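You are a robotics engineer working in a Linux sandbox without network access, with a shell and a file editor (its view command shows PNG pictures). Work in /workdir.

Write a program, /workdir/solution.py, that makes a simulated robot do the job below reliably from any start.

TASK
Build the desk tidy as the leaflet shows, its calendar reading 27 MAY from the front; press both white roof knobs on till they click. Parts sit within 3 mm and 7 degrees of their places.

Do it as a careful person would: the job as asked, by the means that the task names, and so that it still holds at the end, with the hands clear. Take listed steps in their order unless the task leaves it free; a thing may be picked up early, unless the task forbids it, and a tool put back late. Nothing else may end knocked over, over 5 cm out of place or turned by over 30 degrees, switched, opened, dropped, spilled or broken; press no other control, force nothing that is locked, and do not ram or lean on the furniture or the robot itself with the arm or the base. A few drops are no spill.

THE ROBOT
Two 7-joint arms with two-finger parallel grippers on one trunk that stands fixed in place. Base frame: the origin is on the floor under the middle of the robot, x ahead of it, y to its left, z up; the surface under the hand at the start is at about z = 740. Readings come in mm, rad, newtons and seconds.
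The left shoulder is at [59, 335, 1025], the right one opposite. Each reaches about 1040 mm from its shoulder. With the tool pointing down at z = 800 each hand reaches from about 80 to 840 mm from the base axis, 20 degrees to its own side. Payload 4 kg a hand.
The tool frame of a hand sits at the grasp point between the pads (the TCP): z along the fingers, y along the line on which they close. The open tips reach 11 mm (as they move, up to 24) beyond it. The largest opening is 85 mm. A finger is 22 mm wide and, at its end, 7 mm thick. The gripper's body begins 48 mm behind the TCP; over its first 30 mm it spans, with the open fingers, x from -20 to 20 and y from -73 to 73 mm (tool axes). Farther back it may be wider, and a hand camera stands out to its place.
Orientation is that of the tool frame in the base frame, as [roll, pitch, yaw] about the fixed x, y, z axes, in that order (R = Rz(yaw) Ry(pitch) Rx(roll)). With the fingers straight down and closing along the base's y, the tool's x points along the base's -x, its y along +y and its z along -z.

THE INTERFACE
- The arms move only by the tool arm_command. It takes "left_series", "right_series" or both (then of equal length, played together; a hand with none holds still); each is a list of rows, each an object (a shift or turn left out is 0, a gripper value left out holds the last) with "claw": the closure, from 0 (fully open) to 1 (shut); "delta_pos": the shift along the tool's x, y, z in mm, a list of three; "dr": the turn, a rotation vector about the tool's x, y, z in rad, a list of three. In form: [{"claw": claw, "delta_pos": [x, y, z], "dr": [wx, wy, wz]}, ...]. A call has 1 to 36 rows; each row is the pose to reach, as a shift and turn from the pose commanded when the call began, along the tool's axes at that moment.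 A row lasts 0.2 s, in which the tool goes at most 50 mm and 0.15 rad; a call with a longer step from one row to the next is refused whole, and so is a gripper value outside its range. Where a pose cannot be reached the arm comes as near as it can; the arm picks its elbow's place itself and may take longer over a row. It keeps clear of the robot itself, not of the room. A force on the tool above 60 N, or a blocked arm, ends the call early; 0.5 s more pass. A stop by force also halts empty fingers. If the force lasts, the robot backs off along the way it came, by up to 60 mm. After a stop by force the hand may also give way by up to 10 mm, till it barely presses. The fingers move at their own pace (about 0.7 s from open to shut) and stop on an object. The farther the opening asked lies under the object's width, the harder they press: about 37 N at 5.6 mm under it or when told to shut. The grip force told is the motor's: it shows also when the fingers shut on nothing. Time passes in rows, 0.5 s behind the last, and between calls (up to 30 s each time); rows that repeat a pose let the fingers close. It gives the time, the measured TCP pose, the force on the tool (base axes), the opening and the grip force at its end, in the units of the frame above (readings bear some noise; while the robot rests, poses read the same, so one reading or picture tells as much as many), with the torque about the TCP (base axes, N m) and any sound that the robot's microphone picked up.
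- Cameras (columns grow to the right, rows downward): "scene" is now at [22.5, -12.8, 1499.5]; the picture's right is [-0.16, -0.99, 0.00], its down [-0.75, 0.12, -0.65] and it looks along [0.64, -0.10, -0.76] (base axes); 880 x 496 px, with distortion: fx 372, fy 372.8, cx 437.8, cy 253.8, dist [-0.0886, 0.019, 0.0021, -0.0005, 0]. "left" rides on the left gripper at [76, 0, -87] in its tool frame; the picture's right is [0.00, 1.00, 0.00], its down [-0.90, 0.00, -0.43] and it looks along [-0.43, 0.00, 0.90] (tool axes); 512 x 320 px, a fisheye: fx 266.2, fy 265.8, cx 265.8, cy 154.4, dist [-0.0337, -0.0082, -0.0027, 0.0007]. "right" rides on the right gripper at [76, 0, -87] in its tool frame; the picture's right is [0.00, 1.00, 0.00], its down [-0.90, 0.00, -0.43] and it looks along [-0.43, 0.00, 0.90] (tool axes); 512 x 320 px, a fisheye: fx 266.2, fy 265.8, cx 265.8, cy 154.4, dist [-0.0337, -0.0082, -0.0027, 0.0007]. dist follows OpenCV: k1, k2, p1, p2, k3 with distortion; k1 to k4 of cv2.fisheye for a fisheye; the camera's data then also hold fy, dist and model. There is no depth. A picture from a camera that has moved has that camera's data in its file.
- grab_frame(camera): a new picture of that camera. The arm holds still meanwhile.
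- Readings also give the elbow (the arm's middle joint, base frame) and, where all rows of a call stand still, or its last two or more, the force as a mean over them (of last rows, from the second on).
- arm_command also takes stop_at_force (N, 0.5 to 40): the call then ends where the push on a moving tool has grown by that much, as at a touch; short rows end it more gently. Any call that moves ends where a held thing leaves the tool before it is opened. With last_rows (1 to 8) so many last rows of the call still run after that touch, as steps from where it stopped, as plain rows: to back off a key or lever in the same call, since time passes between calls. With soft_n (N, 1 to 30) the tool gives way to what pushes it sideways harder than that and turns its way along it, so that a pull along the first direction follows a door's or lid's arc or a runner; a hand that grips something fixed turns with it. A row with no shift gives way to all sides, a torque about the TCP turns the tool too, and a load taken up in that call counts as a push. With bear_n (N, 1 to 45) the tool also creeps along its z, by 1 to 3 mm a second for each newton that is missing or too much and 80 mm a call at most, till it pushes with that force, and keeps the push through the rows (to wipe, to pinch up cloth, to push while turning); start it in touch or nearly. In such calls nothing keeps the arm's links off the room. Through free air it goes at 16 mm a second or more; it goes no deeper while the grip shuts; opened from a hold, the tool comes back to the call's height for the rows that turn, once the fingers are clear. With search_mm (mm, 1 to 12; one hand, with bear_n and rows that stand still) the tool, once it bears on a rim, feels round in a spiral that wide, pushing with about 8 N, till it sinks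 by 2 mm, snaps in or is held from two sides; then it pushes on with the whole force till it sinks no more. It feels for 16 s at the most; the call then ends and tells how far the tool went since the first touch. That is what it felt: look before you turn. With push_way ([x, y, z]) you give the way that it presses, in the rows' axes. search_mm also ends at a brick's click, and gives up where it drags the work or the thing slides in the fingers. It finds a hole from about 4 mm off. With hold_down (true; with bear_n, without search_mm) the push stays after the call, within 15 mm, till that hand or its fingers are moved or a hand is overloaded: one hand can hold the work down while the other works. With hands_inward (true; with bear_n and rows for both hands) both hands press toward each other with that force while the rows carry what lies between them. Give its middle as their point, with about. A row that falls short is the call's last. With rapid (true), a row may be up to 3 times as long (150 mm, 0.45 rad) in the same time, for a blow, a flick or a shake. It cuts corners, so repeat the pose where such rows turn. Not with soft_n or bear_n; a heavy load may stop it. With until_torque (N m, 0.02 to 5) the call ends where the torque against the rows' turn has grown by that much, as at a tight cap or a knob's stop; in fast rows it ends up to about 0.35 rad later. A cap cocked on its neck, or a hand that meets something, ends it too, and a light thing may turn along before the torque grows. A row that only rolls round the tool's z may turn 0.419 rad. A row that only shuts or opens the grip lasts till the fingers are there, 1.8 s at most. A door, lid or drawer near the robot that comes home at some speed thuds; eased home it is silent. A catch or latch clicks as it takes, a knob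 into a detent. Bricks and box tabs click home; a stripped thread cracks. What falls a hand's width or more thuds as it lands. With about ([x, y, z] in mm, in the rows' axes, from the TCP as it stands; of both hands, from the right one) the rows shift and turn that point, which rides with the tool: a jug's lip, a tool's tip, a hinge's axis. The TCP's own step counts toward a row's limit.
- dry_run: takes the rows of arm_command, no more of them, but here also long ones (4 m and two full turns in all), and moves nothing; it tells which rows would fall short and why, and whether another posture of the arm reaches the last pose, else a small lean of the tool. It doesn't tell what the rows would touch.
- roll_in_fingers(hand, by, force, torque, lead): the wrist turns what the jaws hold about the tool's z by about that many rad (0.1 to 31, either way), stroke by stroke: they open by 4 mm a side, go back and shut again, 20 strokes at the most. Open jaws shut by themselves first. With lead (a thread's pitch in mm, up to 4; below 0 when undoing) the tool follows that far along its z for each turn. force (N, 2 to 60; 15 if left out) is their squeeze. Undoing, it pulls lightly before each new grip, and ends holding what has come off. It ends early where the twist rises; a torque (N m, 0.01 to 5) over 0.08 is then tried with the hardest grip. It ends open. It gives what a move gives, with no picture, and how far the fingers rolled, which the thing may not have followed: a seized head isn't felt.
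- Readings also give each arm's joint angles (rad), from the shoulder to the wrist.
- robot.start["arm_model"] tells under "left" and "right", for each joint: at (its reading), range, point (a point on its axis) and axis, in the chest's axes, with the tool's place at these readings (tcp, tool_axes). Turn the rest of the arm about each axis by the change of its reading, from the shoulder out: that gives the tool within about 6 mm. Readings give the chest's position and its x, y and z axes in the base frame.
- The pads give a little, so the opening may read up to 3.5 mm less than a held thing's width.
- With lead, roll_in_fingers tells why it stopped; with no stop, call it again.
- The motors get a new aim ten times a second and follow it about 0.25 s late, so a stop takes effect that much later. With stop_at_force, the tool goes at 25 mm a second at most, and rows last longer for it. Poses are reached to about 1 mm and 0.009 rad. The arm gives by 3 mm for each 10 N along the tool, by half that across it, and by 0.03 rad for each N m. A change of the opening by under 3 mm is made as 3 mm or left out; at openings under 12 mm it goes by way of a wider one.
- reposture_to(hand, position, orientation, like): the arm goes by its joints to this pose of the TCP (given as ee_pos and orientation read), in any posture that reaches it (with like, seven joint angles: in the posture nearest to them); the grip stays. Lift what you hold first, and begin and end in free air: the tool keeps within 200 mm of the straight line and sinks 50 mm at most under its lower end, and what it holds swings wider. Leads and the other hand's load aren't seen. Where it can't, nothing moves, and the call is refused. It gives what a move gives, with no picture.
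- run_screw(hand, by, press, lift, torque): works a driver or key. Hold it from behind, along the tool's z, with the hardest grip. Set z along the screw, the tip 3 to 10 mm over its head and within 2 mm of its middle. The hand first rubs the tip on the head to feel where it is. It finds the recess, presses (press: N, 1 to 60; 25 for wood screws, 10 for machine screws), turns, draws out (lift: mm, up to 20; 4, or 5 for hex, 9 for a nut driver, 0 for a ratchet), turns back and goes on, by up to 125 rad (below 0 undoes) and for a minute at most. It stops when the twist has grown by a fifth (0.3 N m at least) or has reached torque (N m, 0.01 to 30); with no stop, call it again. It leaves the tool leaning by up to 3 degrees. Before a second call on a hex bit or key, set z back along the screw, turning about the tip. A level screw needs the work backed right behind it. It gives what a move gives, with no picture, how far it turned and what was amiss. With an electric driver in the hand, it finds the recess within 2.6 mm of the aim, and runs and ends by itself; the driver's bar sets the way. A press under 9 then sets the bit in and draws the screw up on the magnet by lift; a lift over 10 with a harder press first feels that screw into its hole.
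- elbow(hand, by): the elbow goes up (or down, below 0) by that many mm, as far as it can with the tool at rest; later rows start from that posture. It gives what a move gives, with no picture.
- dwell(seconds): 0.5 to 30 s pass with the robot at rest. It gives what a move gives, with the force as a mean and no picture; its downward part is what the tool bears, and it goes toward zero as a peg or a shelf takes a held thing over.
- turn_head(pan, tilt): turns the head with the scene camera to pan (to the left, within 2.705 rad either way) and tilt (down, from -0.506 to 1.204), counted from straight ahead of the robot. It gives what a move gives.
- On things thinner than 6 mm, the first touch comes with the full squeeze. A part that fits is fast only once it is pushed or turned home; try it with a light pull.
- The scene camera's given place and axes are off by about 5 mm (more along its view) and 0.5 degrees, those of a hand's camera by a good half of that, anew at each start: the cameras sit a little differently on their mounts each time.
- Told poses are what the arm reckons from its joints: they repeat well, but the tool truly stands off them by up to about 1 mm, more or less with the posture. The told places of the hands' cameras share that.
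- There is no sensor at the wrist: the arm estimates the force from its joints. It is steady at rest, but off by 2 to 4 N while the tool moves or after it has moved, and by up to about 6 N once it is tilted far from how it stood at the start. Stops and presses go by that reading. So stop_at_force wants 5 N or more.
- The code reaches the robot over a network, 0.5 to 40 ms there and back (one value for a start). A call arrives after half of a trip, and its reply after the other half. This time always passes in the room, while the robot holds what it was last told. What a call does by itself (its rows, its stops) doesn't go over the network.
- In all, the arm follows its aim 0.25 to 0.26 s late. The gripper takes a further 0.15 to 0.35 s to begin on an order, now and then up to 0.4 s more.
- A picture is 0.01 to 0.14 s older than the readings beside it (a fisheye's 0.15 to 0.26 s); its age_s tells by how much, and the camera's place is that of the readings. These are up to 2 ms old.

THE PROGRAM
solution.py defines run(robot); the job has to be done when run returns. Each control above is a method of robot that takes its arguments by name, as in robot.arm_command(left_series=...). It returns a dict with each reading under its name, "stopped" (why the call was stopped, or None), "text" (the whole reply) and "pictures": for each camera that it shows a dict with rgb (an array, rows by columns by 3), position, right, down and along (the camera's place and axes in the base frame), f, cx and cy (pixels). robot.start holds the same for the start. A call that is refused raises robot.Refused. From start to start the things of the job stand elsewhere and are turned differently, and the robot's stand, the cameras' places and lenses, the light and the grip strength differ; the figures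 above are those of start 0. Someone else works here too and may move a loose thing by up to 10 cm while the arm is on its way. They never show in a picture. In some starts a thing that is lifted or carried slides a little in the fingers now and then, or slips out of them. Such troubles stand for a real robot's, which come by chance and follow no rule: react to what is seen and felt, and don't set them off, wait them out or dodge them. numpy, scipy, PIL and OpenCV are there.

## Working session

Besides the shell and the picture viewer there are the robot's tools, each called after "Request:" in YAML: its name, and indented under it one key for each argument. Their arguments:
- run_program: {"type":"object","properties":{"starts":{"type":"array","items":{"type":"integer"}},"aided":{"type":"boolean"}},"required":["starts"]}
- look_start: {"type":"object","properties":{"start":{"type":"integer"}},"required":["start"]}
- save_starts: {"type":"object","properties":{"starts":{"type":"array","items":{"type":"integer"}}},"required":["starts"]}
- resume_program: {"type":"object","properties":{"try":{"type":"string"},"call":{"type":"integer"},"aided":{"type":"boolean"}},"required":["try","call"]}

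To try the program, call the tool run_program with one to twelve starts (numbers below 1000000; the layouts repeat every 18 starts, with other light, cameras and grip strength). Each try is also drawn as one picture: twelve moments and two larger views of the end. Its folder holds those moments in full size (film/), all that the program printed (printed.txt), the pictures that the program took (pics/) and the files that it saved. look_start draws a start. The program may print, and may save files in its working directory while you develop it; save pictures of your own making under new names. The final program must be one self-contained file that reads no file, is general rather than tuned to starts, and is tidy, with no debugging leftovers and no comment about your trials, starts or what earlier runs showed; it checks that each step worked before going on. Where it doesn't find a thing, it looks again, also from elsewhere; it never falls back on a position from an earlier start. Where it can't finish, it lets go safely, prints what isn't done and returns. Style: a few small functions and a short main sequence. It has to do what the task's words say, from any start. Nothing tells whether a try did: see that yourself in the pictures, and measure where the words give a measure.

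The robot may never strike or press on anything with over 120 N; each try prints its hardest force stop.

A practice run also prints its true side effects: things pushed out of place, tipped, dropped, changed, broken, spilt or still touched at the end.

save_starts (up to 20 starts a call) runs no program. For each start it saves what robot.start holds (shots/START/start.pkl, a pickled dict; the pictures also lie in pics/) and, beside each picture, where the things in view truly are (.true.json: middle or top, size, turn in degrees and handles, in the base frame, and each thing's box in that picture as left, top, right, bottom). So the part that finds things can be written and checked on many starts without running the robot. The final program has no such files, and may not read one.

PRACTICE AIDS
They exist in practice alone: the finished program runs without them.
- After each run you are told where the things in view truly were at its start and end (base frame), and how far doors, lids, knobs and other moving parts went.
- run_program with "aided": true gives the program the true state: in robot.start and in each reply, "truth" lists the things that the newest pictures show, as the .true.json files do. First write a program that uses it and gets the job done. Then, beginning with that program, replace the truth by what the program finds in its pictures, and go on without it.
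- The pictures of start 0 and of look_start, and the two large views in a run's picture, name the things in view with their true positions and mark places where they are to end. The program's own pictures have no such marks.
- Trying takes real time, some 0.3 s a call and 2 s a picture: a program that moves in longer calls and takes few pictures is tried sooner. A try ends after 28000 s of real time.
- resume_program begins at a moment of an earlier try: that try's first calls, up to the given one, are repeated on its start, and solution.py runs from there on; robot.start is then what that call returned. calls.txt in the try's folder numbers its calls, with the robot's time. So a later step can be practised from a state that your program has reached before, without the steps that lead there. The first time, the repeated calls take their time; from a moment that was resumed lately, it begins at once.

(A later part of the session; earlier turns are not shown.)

```bash
cd /workdir/dev; cat src/20_vision.py src/30_arm.py
```

```text
# ---------------------------------------------------------------- seeing

# Each colour as log(r / g) and log(b / g) off grey, and its least and greatest brightness over the table's.
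COLOURS = {"table": (-0.13, 0.09, 0.3, 9), "blue": (-0.42, 0.38, 0, 9), "green": (-0.34, -0.38, 0, 9),
           "teal": (-0.76, -0.06, 0, 9), "pink": (0.43, 0.15, 0, 9), "purple": (0.25, 0.5, 0, 9),
           "wood": (0.15, -0.29, 0, 9), "cream": (0.08, -0.2, 0, 9), "yellow": (0.18, -0.75, 0, 9),
           "orange": (0.5, -0.55, 0, 9), "white": (0, -0.02, 0, 9), "paper": (0.02, -0.05, 0.55, 9),
           "dark": (-0.02, 0.03, 0, 0.85)}


class Camera(Body):
    """What a camera's views share: the small error of its mount, and how it shows grey and the table."""

    def __init__(self):
        super().__init__(None, np.eye(4))
        self.grey, self.bright = None, None


def picture_pose(picture):
    u, _, vt = np.linalg.svd(np.c_[picture["right"], picture["down"], picture["along"]])
    return pose(picture["position"], u @ vt)


class View:
    """A picture with the camera's pose and lens, and the robot's hands and their loads that stand in it."""

    def __init__(self, picture, told, camera, hands=(), loads=()):
        self.told, self.camera, self.hands, self.loads = told, camera, hands, loads
        self.focal = np.array([picture["f"], picture.get("fy", picture["f"])])
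        self.centre = np.array([picture["cx"], picture["cy"]])
        self.dist = np.asarray(picture.get("dist", np.zeros(5)), float)
        self.fisheye = picture.get("model") == "fisheye"
        self.rgb = cv2.GaussianBlur(picture["rgb"].astype(np.float32), (0, 0), 0.6)
        self.logs, self.maps = np.log(self.rgb + 4), {}
        self.top = np.log(np.maximum(np.percentile(self.rgb, 99.8, axis=(0, 1)), 0.8 * max(self.rgb.max(), 245)) + 4)
        if camera.grey is None:
            self.balance()

    @property
    def T(self):
        return self.told @ self.camera.T

    @property
    def eye(self):
        return self.T[:3, 3]

    def seen_from(self, frame):
        """The same view with all poses given in another frame, for looking at the hands' loads."""
        view = copy.copy(self)
        view.told, view.loads = inv(frame) @ self.told, ()
        view.hands = [Body(hand.shape, inv(frame) @ hand.T) for hand in self.hands]
        return view

    def lens(self, q):
        """Pixels of points in the camera's own frame."""
        xy, z, k = q[..., :2], q[..., 2:], self.dist
        if self.fisheye:
            r = np.linalg.norm(xy, axis=-1, keepdims=True) + 1e-9
            t = np.minimum(np.arctan2(r, z), 1.4)
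            xy = xy / r * t * np.polyval([*k[3::-1], 1], t * t)
        else:
            xy = np.clip(xy / np.maximum(z, 1e-3), -2, 2)
            r2 = (xy ** 2).sum(-1, keepdims=True)
            xy = xy * (np.polyval([k[4], k[1], k[0], 1], r2) + 2 * xy @ k[[3, 2], None]) + r2 * k[[3, 2]]
        return xy * self.focal + self.centre

    def pixels(self, points):
        return self.lens(put(inv(self.T), points))

    def slope(self, points):
        """Pixels per mm along the base's axes, as (n, 2, 3)."""
        uv = self.pixels(points[..., None, :] + np.r_[AXES, -AXES] / 2)
        return np.swapaxes(uv[..., :3, :] - uv[..., 3:, :], -1, -2)

    def sees(self, points, bodies=()):
        uv = self.pixels(points)
        ok = (uv > 4).all(1) & (uv < np.array(self.rgb.shape[1::-1]) - 5).all(1)
        if self.fisheye:
            ok &= np.linalg.norm(uv - self.centre, axis=1) < 245
        for body in [*self.hands, *self.loads, *bodies]:
            ok[ok] = ~body.hides(points[ok], self.eye)
        return ok

    def sample(self, uv, image=None):
        return cv2.remap(self.rgb if image is None else image, np.ascontiguousarray(uv, np.float32), None,
                         cv2.INTER_LINEAR, borderMode=cv2.BORDER_REPLICATE)

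    def balance(self):
        """Learns the camera's colour cast from the bluer part of the table, where it is not overexposed."""
        spots = np.mgrid[340:800:10, -350:400:10, TABLE_TOP:TABLE_TOP + 1].reshape(3, -1).T
        logs = self.sample(self.pixels(spots[self.sees(spots)])[None], self.logs)[0]
        blue = logs[:, 2] - logs[:, 0]
        self.camera.bright = np.median(logs[blue >= np.percentile(blue, 60)])
        blue[(logs > self.top - 0.05).any(1)] = -9
        table = np.median(logs[blue >= np.percentile(blue, 70)], axis=0)
        self.camera.grey = table[[0, 2]] - table[1] - [-0.15, 0.11]

    def above_surroundings(self, level):
        around = cv2.medianBlur(np.clip(100 * level, 0, 255).astype(np.uint8), 91 if self.fisheye else 21)
        return level - around / np.float32(100)

    @cached_property
    def glow(self):
        """How much brighter each pixel is than its surroundings."""
        return self.above_surroundings(self.logs[..., 0] - 3.1)

    @cached_property
    def warmth(self):
        """How much redder and brighter each pixel is than its surroundings; shadows hardly change that."""
        return self.above_surroundings(1.2 * self.logs[..., 0] - self.logs[..., 2])

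    def shadowless(self):
        """The same view with its edges taken from the warmth, weighted so that blur does not shift them."""
        view, blue = copy.copy(self), self.rgb[..., 2] + 4
        shade = 100 + 150 * np.expm1(self.warmth) * blue / cv2.GaussianBlur(blue, (0, 0), 5)
        view.rgb, view.maps = np.dstack([shade] * 3), {"white": self.likeness("white")}
        return view

    def likeness(self, colour):
        """For each pixel, how well it shows the colour, from 0 to 1."""
        if colour not in self.maps:
            *hue, least, most = COLOURS[colour]
            tint = np.insert(hue + self.camera.grey, 1, 0)
            top = self.top + (0 if colour in ("wood", "cream") else 9)
            k = (tint - top).argmin()
            hue, seen = (logs[..., [0, 2]] - logs[..., [1]] - self.camera.grey
                         for logs in (np.minimum(self.logs[..., [k]] + tint - tint[k], top), self.logs))
            size = np.linalg.norm(hue, axis=-1, keepdims=True) + 1e-6
            depth = np.clip((seen * hue).sum(-1, keepdims=True) / size ** 2, 0.7, 1.4)
            like = np.exp(-((seen - depth * hue) ** 2 / (0.085 + 0.1 * size) ** 2).sum(-1))
            like *= np.clip((top[k] - self.logs[..., k]) / 0.06, 0, 1)
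            light = np.exp(self.logs.mean(-1) - self.camera.bright)
            like *= (light > least) & (light < most)
            if colour == "white":
                like *= np.clip((self.glow - 0.03) / 0.12, 0, 1)
                tint = np.exp(-((seen @ [0.8, 0.6]) / 0.15) ** 2) * np.clip((0.45 - seen @ [0.6, -0.8]) / 0.15, 0, 1)
                like = np.maximum(like, 0.8 * tint * np.clip((self.warmth - 0.08) / 0.15, 0, 1))
            if colour == "wood" and not self.fisheye:
                lines = cv2.morphologyEx(self.rgb[..., 2], cv2.MORPH_BLACKHAT, np.ones((9, 9))) > 40
                glare = np.clip((self.logs - self.top + 0.06) / 0.04, 0, 1).min(-1)
                like = np.maximum(like, 0.6 * glare * ndimage.maximum_filter(lines, 21))
            self.maps[colour] = like.astype(np.float32)
        return self.maps[colour]

    def cover(self, bodies, rim=0.0, colours=None):
        """The pixels that the bodies cover, or only their boxes of some colours."""
        mask = np.zeros(self.rgb.shape[:2], np.float32)
        for body in bodies:
            for box, colour in zip(body.shape.boxes + np.tile([-rim, rim], 3), body.shape.colours):
                q = put(inv(self.T) @ body.T, np.vstack([p for p, _ in box_lines(box, 50)]))
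                q = q[q[:, 2] > 0.2 * np.linalg.norm(q, axis=1)]
                if len(q) and (colours is None or colour in colours):
                    cv2.fillConvexPoly(mask, cv2.convexHull(self.lens(q).round().astype(np.int32)), 1)
        return mask

    def unexplained(self, colour, known):
        """For each pixel, how well it shows the colour where none of the known bodies accounts for that.

        The plywood edges of any of them pass for orange, and the grey holders for a dim white.
        """
        alike = [c for c in COLOURS if colour == "orange" or np.hypot(*np.subtract(COLOURS[c], COLOURS[colour])[:2]) < 0.33]
        covered = self.cover(known, 1.5 if self.fisheye else 5, {*alike} - {"table", "dark"})
        if colour == "white":
            covered = np.maximum(covered, self.cover(known, 8, ["dark"]) * (self.glow < 0.2))
        return np.minimum(2 * self.likeness(colour), 1) * (1 - covered) * (1 - self.cover(known, 20, ["paper"]))

    def grain(self, blur):
        """Edge strength and direction about each pixel, as a vector at twice the edge's angle."""
        if blur not in self.maps:
            gx, gy = (cv2.Sobel(self.rgb, cv2.CV_32F, i, 1 - i) / 4 for i in (1, 0))
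            twice = np.dstack([(gy * gy - gx * gx).sum(-1), -2 * (gx * gy).sum(-1)])
            floor = (10 + 0.1 * self.rgb.mean(-1, keepdims=True)) ** 2
            twice /= np.linalg.norm(twice, axis=-1, keepdims=True) + floor
            self.maps[blur] = cv2.GaussianBlur(twice, (0, 0), blur)
        return self.maps[blur]

    def edge_points(self, body, bodies):
        """The body's edge points that are in sight, in its own frame."""
        edges = body.shape.outline(put(inv(body.T), self.eye))
        return edges[self.sees(put(body.T, edges[:, :3]), bodies)]

    def face_points(self, body, bodies):
        """The body's surface points that face the camera in plain sight, and their colours."""
        faces, colours = body.shape.faces
        points, normals = put(body.T, faces[:, :3]), faces[:, 3:] @ body.T[:3, :3].T
        ok = ((self.eye - points) * normals).sum(1) > 0.3 * np.linalg.norm(self.eye - points, axis=1)
        ok[ok] = self.sees(points[ok], bodies)
        return points[ok], colours[ok]

    def traces(self, T, edges):
        """Edge points in the base frame, with their slopes and their directions in the picture."""
        points = put(T, edges[:, :3])
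        slope = self.slope(points)
        tangent = np.einsum("nij,nj->ni", slope, edges[:, 3:] @ T[:3, :3].T)
        return points, slope, tangent / (np.linalg.norm(tangent, axis=1, keepdims=True) + 1e-9)

    def nearest_edges(self, uv, tangent, reach):
        """Offsets across each edge point to the likeliest picture edge, and their strength (0 to 1)."""
        t = np.arange(-reach - 1.5, reach + 1.6, 0.5)
        line = uv[:, None] + t[:, None] * (tangent[:, ::-1] * [-1, 1])[:, None]
        profile = sum(self.sample(line + s * tangent[:, None]) for s in (-1.5, -0.5, 0.5, 1.5)) / 4
        step = np.linalg.norm(profile[:, 3:] - profile[:, :-3], axis=2)
        t = t[1:-2] + 0.25
        a, b, c = step[:, :-2], step[:, 1:-1], step[:, 2:]
        floor = 4 + 0.04 * profile.mean((1, 2))[:, None]
        strength = np.where((b > a) & (b >= c) & (b > floor), b / (b + 3 * floor), 0)
        best = (strength * np.exp(-(t[1:-1] / reach) ** 2)).argmax(1)
        a, b, c, strength = (v[np.arange(len(uv)), best] for v in (a, b, c, strength))
        return t[1:-1][best] + 0.25 * (a - c) / np.minimum(a - 2 * b + c, -1e-6), strength


def motion_terms(across, points, T):
    """Pixels per shift and turn of the frame T, along its own axes."""
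    g = across @ T[:3, :3]
    return np.c_[g, np.cross(put(inv(T), points), g)]


def fit(views, bodies, free, others=(), reaches=(5, 4, 3, 2, 1.5, 1.5)):
    """Moves bodies and camera mounts till the models' edges lie on those in the pictures.

    free maps each of them to its leeway (three shifts, three turns); others only hide things.
    Returns for each body which of its edge points in sight lie on a picture edge.
    """
    index = {thing: slice(6 * i, 6 * i + 6) for i, thing in enumerate(free)}
    first = {thing: thing.local for thing in free}
    prior = 1 / np.concatenate([np.broadcast_to(s, 6) for s in free.values()]) ** 2
    for k, reach in enumerate(reaches):
        if k % 3 == 0:
            shown = {(v, b): v.edge_points(b, [*bodies, *others]) for v in views for b in bodies}
        A, y, strengths, agree = [np.zeros((0, len(prior)))], [[]], [[]], {b: [[]] for b in bodies}
        for (view, body), edges in shown.items():
            if len(edges):
                points, slope, tangent = view.traces(body.T, edges)
                offset, strength = view.nearest_edges(view.pixels(points), tangent, reach)
                across = np.einsum("ni,nij->nj", tangent[:, ::-1] * [-1, 1], slope)
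                rows = np.zeros((len(points), len(prior)))
                for thing in {body, body.parent} & set(free):
                    rows[:, index[thing]] = motion_terms(across, points, thing.T)
                if view.camera in free:
                    rows[:, index[view.camera]] = -motion_terms(across, points, view.T)
                A.append(rows), y.append(offset), strengths.append(strength)
                agree[body].append((strength > 0) & (np.abs(offset) < 0.8))
        A, y, strengths = np.vstack(A), np.concatenate(y), np.concatenate(strengths)
        drift = np.concatenate([twist(inv(first[thing]) @ thing.local) for thing in free])
        step = np.zeros(len(prior))
        for scale in (reach, reach / 2, reach / 4, reach / 4):
            w = 4 * strengths / (1 + ((y - A @ step) / scale) ** 2) ** 2
            step = np.linalg.solve(A.T * w @ A + np.diag(prior), A.T @ (w * y) - prior * drift)
        for thing, i in index.items():
            thing.local = thing.local @ pose(step[i][:3], step[i][3:])
    return [np.concatenate(agree[body]) for body in bodies]


def share(agreements):
    """The share of edge points that lie on a picture edge; a handful of points counts for little."""
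    points = np.concatenate(agreements)
    return points.sum() / max(len(points), 12)


def match(view, bodies, shifts=np.zeros((1, 3)), others=(), blur=1.0):
    """How well the bodies, shifted by each of the shifts, agree with the picture's colours and edges."""
    def under(points, slope, image):
        return view.sample(view.pixels(points)[:, None] + np.swapaxes(slope @ shifts.T, 1, 2), image)

    hues, lines = [np.zeros((2, len(shifts)))], [np.zeros((4, len(shifts)))]
    for body in bodies:
        points, colours = view.face_points(body, [*bodies, *others])
        for colour in set(colours):
            some = points[colours == colour][::1 + len(points) // 100]
            hues.append(under(some, view.slope(some), view.likeness(colour)))
        edges = view.edge_points(body, [*bodies, *others])
        if len(edges):
            points, slope, t = view.traces(body.T, edges[::1 + len(edges) // 120])
            twice = np.c_[t[:, 0] ** 2 - t[:, 1] ** 2, 2 * t[:, 0] * t[:, 1]]
            lines.append(np.maximum(np.einsum("nsk,nk->ns", under(points, slope, view.grain(blur)), twice), 0))
    return np.vstack(hues).mean(0) * np.vstack(lines).mean(0)


def search(view, bodies, starts, span, others=()):
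    """Slides the first body, with its children, about each start pose; gives (score, pose), best first."""
< truncated lines 281-298 >
...ew.eye) * (view.eye[2] - TABLE_TOP) / (view.eye[2] - level)
    seen = view.sees(grid.reshape(-1, 3)).reshape(grid.shape[:2])
    seen &= (np.abs(put(inv(table.T), behind)[..., :2]) < TABLE.hi[:2] - (12 if view.fisheye else 35)).all(-1)
    flat, best = view.sample(view.pixels(grid), like) * seen, -np.inf
    slant = np.average(grid, (0, 1), flat + 1e-9 * seen + 1e-15) - view.eye
    for turn in np.arange(0, np.pi, np.pi / 18):
        p = put(spin(Z, turn), corners - corners.mean(0))
        p = (p - p[:, 2:] * np.clip(slant / slant[2], -1.5, 1.5))[:, 1::-1] / cell
        half = int(np.abs(p).max()) + 5
        inner = np.zeros((2 * half + 1, 2 * half + 1))
        cv2.fillConvexPoly(inner, cv2.convexHull((p + half).round().astype(np.int32)), 1)
        rim = cv2.dilate(inner, np.ones((7, 7))) - inner
        best = np.maximum(best, cv2.filter2D(flat, -1, inner / inner.sum() - (1.4 if shape is KNOB else 0.7) * rim / rim.sum()))
    peaks = np.argwhere((best == cv2.dilate(best, np.ones((13, 13)))) & (best > 0.02))
    return sorted(((best[i, j], grid[i, j]) for i, j in peaks), key=lambda peak: -peak[0])


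def evidence(view, shape, table, known):
    """For each of a shape's colours a map: 1 where it shows unexplained, -1 where it lacks and nothing may hide it."""
    standing = [*view.hands, *(body for body in known if body.shape.colours[0] != "dark")]
    over_table, plain = np.pad(view.cover([table], 25)[1:-1, 1:-1], 1), 1 - view.cover(standing)
    return [over_table * (view.unexplained(colour, known) - plain * np.maximum(1 - 2 * view.likeness(colour), 0))
            for colour in np.unique(shape.faces[1])]


def aspect_match(view, maps, grain, shape, poses, near):
    """How much of the maps the shape covers at each pose, and how well its edges run along the picture's."""
    def pixels(points):
        return view.lens(points @ np.swapaxes(M[:, :3, :3], 1, 2) + M[:, None, :3, 3])

    M = inv(view.T) @ poses
    eyes = -np.einsum("nji,nj->ni", M[:, :3, :3], M[:, :3, 3]) - shape.middle
    points, colours, areas, edges = (table[(eyes @ SIGHTS.T).argmax(1)] for table in shape.aspects)
    uv, nearness = pixels(points), np.minimum(((view.eye - near) ** 2).sum() / (eyes ** 2).sum(1), 1.5)
    score = sum(view.sample(uv, layer) * (colours == i) for i, layer in enumerate(maps)).mean(1) * areas * nearness
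    if grain is not None:
        uv = pixels(edges[..., :3])
        twice = np.exp(2j * np.angle((pixels(edges[..., :3] + edges[..., 3:]) - uv) @ [1, 1j]))
        score += 3 * np.maximum((view.sample(uv, grain) @ [1, -1j] * twice).real, 0).mean(1) * np.clip(score, 0, 0.6)
    return score


def jostled(poses, about, shift, angle, random):
    """The poses, each shifted and turned at random about one of its own points."""
    moves, sizes = np.tile(np.eye(4), (len(poses), 1, 1)), random.uniform(0.2, 1, (len(poses), 1))
    moves[:, :3, :3] = Rotation.from_rotvec(random.normal(0, angle, (len(poses), 3)) * sizes).as_matrix()
    moves[:, :3, 3] = random.normal(0, shift, (len(poses), 3)) * sizes
    return poses @ pose(about) @ moves @ pose(-about)


def locate(views, shape, near, table, known, seed):
    """Poses of any tilt near a place in which a shape fills the unexplained patches of its colours, best first."""
    def scores(poses, size):
        each = [aspect_match(view, [cv2.GaussianBlur(layer, (0, 0), 1 + 3 * size) for layer in layers],
                             view.grain(0.6 + 6 * size) if size < 0.5 else None, shape, poses, near)
                for view, layers in zip(views, maps)]
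        lowest = (poses[:, 2, :3] @ shape.hull.T).min(1) + poses[:, 2, 3] - TABLE_TOP
        astray = np.maximum(abs(lowest - 52) - 53, np.linalg.norm(poses[:, :3] @ [*shape.middle, 1] - near, axis=1) - 120)
        return (np.mean(each, 0) + np.min(each, 0)) / 2 - 0.05 * np.maximum(astray, 0)

    random, maps = np.random.default_rng(seed), [evidence(view, shape, table, known) for view in views]
    poses = jostled(np.tile(pose(near + 15 * Z - shape.middle), (8000, 1, 1)), shape.middle, 45, 9, random)
    poses, angle = poses[np.argsort(-scores(poses, 1))], min(40 / shape.size.max(), 0.7)
    for count, size in (200, 1), (80, 0.5), (40, 0.35), (0, 0.3), (25, 0.2), (15, 0.08):
        poses = poses[:count] if count else np.array([T @ S for T in poses[:8] for S in [np.eye(4), *shape.flips[0]]])
        for _ in range(7):
            tries = np.r_[poses, jostled(np.tile(poses, (15, 1, 1)), shape.middle, 14 * size, angle * size, random)]
            values = scores(tries, size).reshape(16, -1)
            poses = tries.reshape(16, -1, 4, 4)[values.argmax(0), np.arange(len(poses))][np.argsort(-values.max(0))]
    NOTE("locate", values.max())
    distinct = [T for i, T in enumerate(poses) if all(misfit(T, U) > 8 for U in poses[:i])]
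    return distinct[:4] if values.max() > 0.12 else []


def hue_share(views, body, others):
    """How well the body's faces show their colours in the views, from 0 to 1."""
    found = [np.zeros(2)]
    for view in views:
        points, colours = view.face_points(body, [body, *others])
        found += [view.sample(view.pixels(points[colours == c])[None], view.likeness(c))[0] for c in set(colours)]
    return np.concatenate(found).mean()


def legibility(views, body, prints, others):
    """How well the marks on the body's faces agree with the prints, each (pose of the face, bitmap)."""
    total = 0.0
    for view, (face, marks) in itertools.product(views, prints):
        T, (h, w) = body.T @ face, marks.shape
        facing = T[:3, 2] @ unit(view.eye - T[:3, 3])
        row, column = np.mgrid[:h, :w]
        points = put(T, np.dstack([column - (w - 1) / 2, (h - 1) / 2 - row, 0 * row]) / 2)
        if facing > 0.3 and view.sees(points[::h - 1, ::w - 1].reshape(-1, 3), others).all():
            ink = cv2.morphologyEx(view.sample(view.pixels(points), view.logs).mean(-1), cv2.MORPH_BLACKHAT, np.ones((15, 15)))
            total += facing * (cv2.matchTemplate(ink, marks[2:-2, 2:-2], cv2.TM_CCOEFF_NORMED).max() ** 3 - 0.3)
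    return total


def hole_in(views, centre):
    """The direction in which a knob's hole shows as a dark spot; straight down if it does not show."""
    ways = Rotation.from_euler("ZY", np.c_[np.arange(900) * 2.4, np.arccos(np.linspace(-0.7, 1, 900))])
    spots = np.stack([ways.apply(p) for p in [7.3 * Z, *ring(6.9 * Z, Z, 4.5, 8)[:, :3]]], 1)
    total = np.zeros(len(spots))
    for view in views:
        facing = spots @ unit(view.eye - centre) / KNOB.radius
        shade = view.sample(view.pixels(centre + spots), view.logs).mean(-1)
        depth = np.where(facing[:, 1:] > 0.45, shade[:, 1:], 9).min(1) - shade[:, 0]
        total += np.where((facing[:, 0] > 0.4) & view.sees(centre + spots[:, 0]), depth - 0.1, 0)
    NOTE("hole", total.max(), unit(spots[total.argmax(), 0]))
    return unit(spots[total.argmax(), 0]) if total.max() > 0.6 else -Z


# ---------------------------------------------------------------- the arms

UPPER_ARM, FOREARM, HAND = 420.8, 314.3, 309.5
JOINT_LOW = np.array([-2.9, -1.9, -3.0, 0.16, -1.75, -1.95, -2.8])
JOINT_HIGH = np.array([2.9, 1.9, 3.0, 2.42, 1.75, 1.95, 2.8])
OPEN = 85
BACK_OFF = 70
LINKS = [Shape([], blunt=[(-50, 50, -50, 50, -40, length + 40, None)]) for length in (UPPER_ARM, FOREARM)]


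class Arm:
    """One arm with its gripper and camera."""

    def __init__(self, robot, name):
        self.robot, self.name = robot, name
        self.side = 1 if name == "left" else -1
        self.signs = np.array([-self.side, 1, self.side, 1, self.side, 1, self.side])
        self.shoulder = np.array(robot.start["chest position"]) + [60, 330 * self.side, 0]
        self.rest = aimed([210, 410 * self.side, 1050], -Z, -Y)
        self.clicks = 0
        self.read(robot.start)
        self.aim, self.held, self.span = self.T, None, 0
        self.mount = inv(self.T) @ picture_pose(robot.start["pictures"][name])
        self.camera = Camera()

    def read(self, reply):
        turn = Rotation.from_euler("xyz", reply[self.name + "_orientation"]).as_matrix()
        self.T = pose(reply[self.name + "_ee_pos"], turn)
        self.q = np.array(reply[self.name + "_joint angles"]) * self.signs
        self.width = reply[self.name + "_grip_width"]
        self.force = np.array(reply[self.name + "_contact_force"])
        self.stop, self.reply = reply.get("stopped"), reply
        self.clicks += any(sound in str(reply.get("heard")) for sound in ("click", "snap"))

    def posture(self, T):
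        """Joint angles with the elbow up for one pose or many; NaN where they would near a limit or the head."""
        wrist = T[..., :3, 3] - HAND * T[..., :3, 2]
        d = wrist - self.shoulder
        span = np.linalg.norm(d, axis=-1)
        bend = np.arccos(np.clip((span ** 2 - UPPER_ARM ** 2 - FOREARM ** 2) / (2 * UPPER_ARM * FOREARM), -1, 1))
        lean = np.arccos(d[..., 2] / span) - np.arctan2(FOREARM * np.sin(bend), UPPER_ARM + FOREARM * np.cos(bend))
        swing = np.arctan2(d[..., 1], d[..., 0])
        forearm = Rotation.from_euler("ZY", np.c_[swing.ravel(), np.ravel(lean + bend)]).inv().as_matrix()
        M = forearm.reshape(T[..., :3, :3].shape) @ T[..., :3, :3] * [-1, -1, 1]
        s = np.where(M[..., 0, 2] > 0, 1, -1)
        q = np.stack([swing, lean, 0 * s, bend, np.arctan2(s * M[..., 1, 2], s * M[..., 0, 2]),
                      s * np.arccos(np.clip(M[..., 2, 2], -1, 1)), np.arctan2(s * M[..., 2, 1], -s * M[..., 2, 0])], -1)
        ok = ((q > JOINT_LOW) & (q < JOINT_HIGH)).all(-1) & (np.abs(q[..., 5]) > 0.25)
        ok &= np.hypot(wrist[..., 0] + 60, wrist[..., 1]) > 140
        return np.where(ok[..., None], q, np.nan)

    def chain(self, q):
        """The poses of the upper arm, the forearm and the tool at joint angles q."""
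        upper = pose(self.shoulder) @ spin(Z, q[0]) @ spin(Y, q[1]) @ spin(Z, q[2])
        fore = upper @ pose(Z * UPPER_ARM, Y * q[3])
        return upper, fore, fore @ pose(Z * FOREARM, Z * q[4]) @ spin(Y, q[5]) @ pose(Z * HAND, Z * (q[6] + np.pi))

    def strain(self, T):
        """How awkward poses are for this arm; infinite where they are out of reach."""
        bend, roll, pitch, twirl = np.moveaxis(self.posture(T)[..., 3:], -1, 0)
        over = np.stack([0.3 - bend, 0.6 - bend, bend - 2.1, abs(roll) - 0.6, 0.7 - pitch, pitch - 1.7, abs(twirl) - 1.9], -1)
        return np.nan_to_num(np.maximum(over, 0) @ [20, 4, 3, 1, 2, 4, 1] + 0.1 * abs(twirl), nan=np.inf, posinf=np.inf)

    def detour(self, T):
        """The largest joint turn from here to each pose."""
        return np.nan_to_num(np.abs(self.posture(T) - self.q).max(-1))

    def lifted(self, T, height):
        """The pose raised to a height, and shifted toward the shoulder or away if it must be."""
        inward = unit((self.shoulder - T[:3, 3]) * [1, 1, 0])
        tries = [pose(inward * d + Z * (height - T[2, 3])) @ T for d in (0, 30, -30, 60, -60, 100, 150)]
        return next((U for U in tries if self.strain(U) < np.inf), T)

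    def bodies(self, T, width=None):
        """The hand and what it holds, with the tool at T."""
        hand = Body(gripper(round(self.width if width is None else width)), T)
        return [hand, Body(self.held.shape, T @ self.held.local)] if self.held else [hand]

    def limbs(self, q, width=None):
        """The whole arm at joint angles q."""
        *links, tool = self.chain(q)
        return [*map(Body, LINKS, links), *self.bodies(tool, width)]

    def jump(self, T, q=None, splits=3):
        """Goes by the joints, through free air; a way that the robot refuses is taken in halves."""
        q = self.posture(T) if q is None else q
        try:
            self.read(self.robot.reposture_to(hand=self.name, position=T[:3, 3].tolist(),
                                              orientation=Rotation.from_matrix(T[:3, :3]).as_euler("xyz").tolist(),
                                              like=(q * self.signs).tolist()))
        except self.robot.Refused:
            if not splits:
                raise Mishap(f"the {self.name} arm finds no way") from None
            half = (self.q + q) / 2
            self.jump(self.chain(half)[2], half, splits - 1)
            return self.jump(T, q, splits - 1)
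        self.aim = self.T if self.stop else T
        self.check_hold()
        if self.stop:
            raise Mishap(f"the {self.name} arm was stopped")

    def move(self, *poses, step=30.0, width=None, **options):
        """Goes straight from pose to pose; returns whether the last one was reached without a stop."""
        path = [self.aim]
        for T in poses:
            distance, angle = apart(path[-1], T)
            path += between(path[-1], T, int(max(distance / step, angle / min(0.1, step / 80))) + 1)
        claw = {} if width is None else {"claw": float(np.clip(1 - width / OPEN, 0, 1))}
        for i in range(0, len(path) - 1, 36):
            leg = path[i:i + 37]
            shifts = [twist(inv(self.aim) @ T).tolist() for T in leg[1:]]
            rows = [{"delta_pos": d[:3], "dr": d[3:], **claw} for d in shifts]
            self.read(self.robot.arm_command(**{self.name + "_series": rows}, **options))
            if "out of reach" in self.reply["text"] and misfit(self.T, leg[-1]) > 4:
                self.stop = self.stop or "out of reach"
            if self.stop:
                line = [T for A, B in zip(leg, leg[1:]) for T in between(A, B, 20)]
                self.aim = min(line, key=lambda T: np.linalg.norm(T[:3] - self.T[:3]))
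                self.aim = self.aim if apart(self.aim, self.T)[0] < 3 else self.T
                break
            self.aim = leg[-1]
        self.check_hold()
        return not self.stop

    def feel(self, *poses, force=10):
        """Goes slowly, and stops at a touch."""
        return self.move(*poses, step=2.5, stop_at_force=force)

    def press(self, force):
        """Presses straight down till it bears with a force."""
        self.move(raised(self.aim, -32), step=1.6, stop_at_force=force)

    def drag(self, shift):
        """Goes down till it touches, and then sideways while it bears down lightly."""
        self.feel(raised(self.aim, -14), force=7)
        self.move(self.aim, self.aim, pose(shift) @ self.aim, step=4, bear_n=10, push_way=(-self.aim[2, :3]).tolist())
        self.aim = self.T

    def check_hold(self):
        """Notices the loss of the held part, which is then looked for under the hand."""
        part = self.held
        if part and ("left the tool" in (self.stop or "") or self.width < max(self.span - 4, 1)):
            self.release()
            part.local, part.lost_at = None, part.middle
            raise Mishap("it slipped out of the fingers")

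    def release(self):
        part, self.held = self.held, None
        part.parent, part.local = None, part.T

    def grip(self, width):
        self.move(self.aim, width=width)
```

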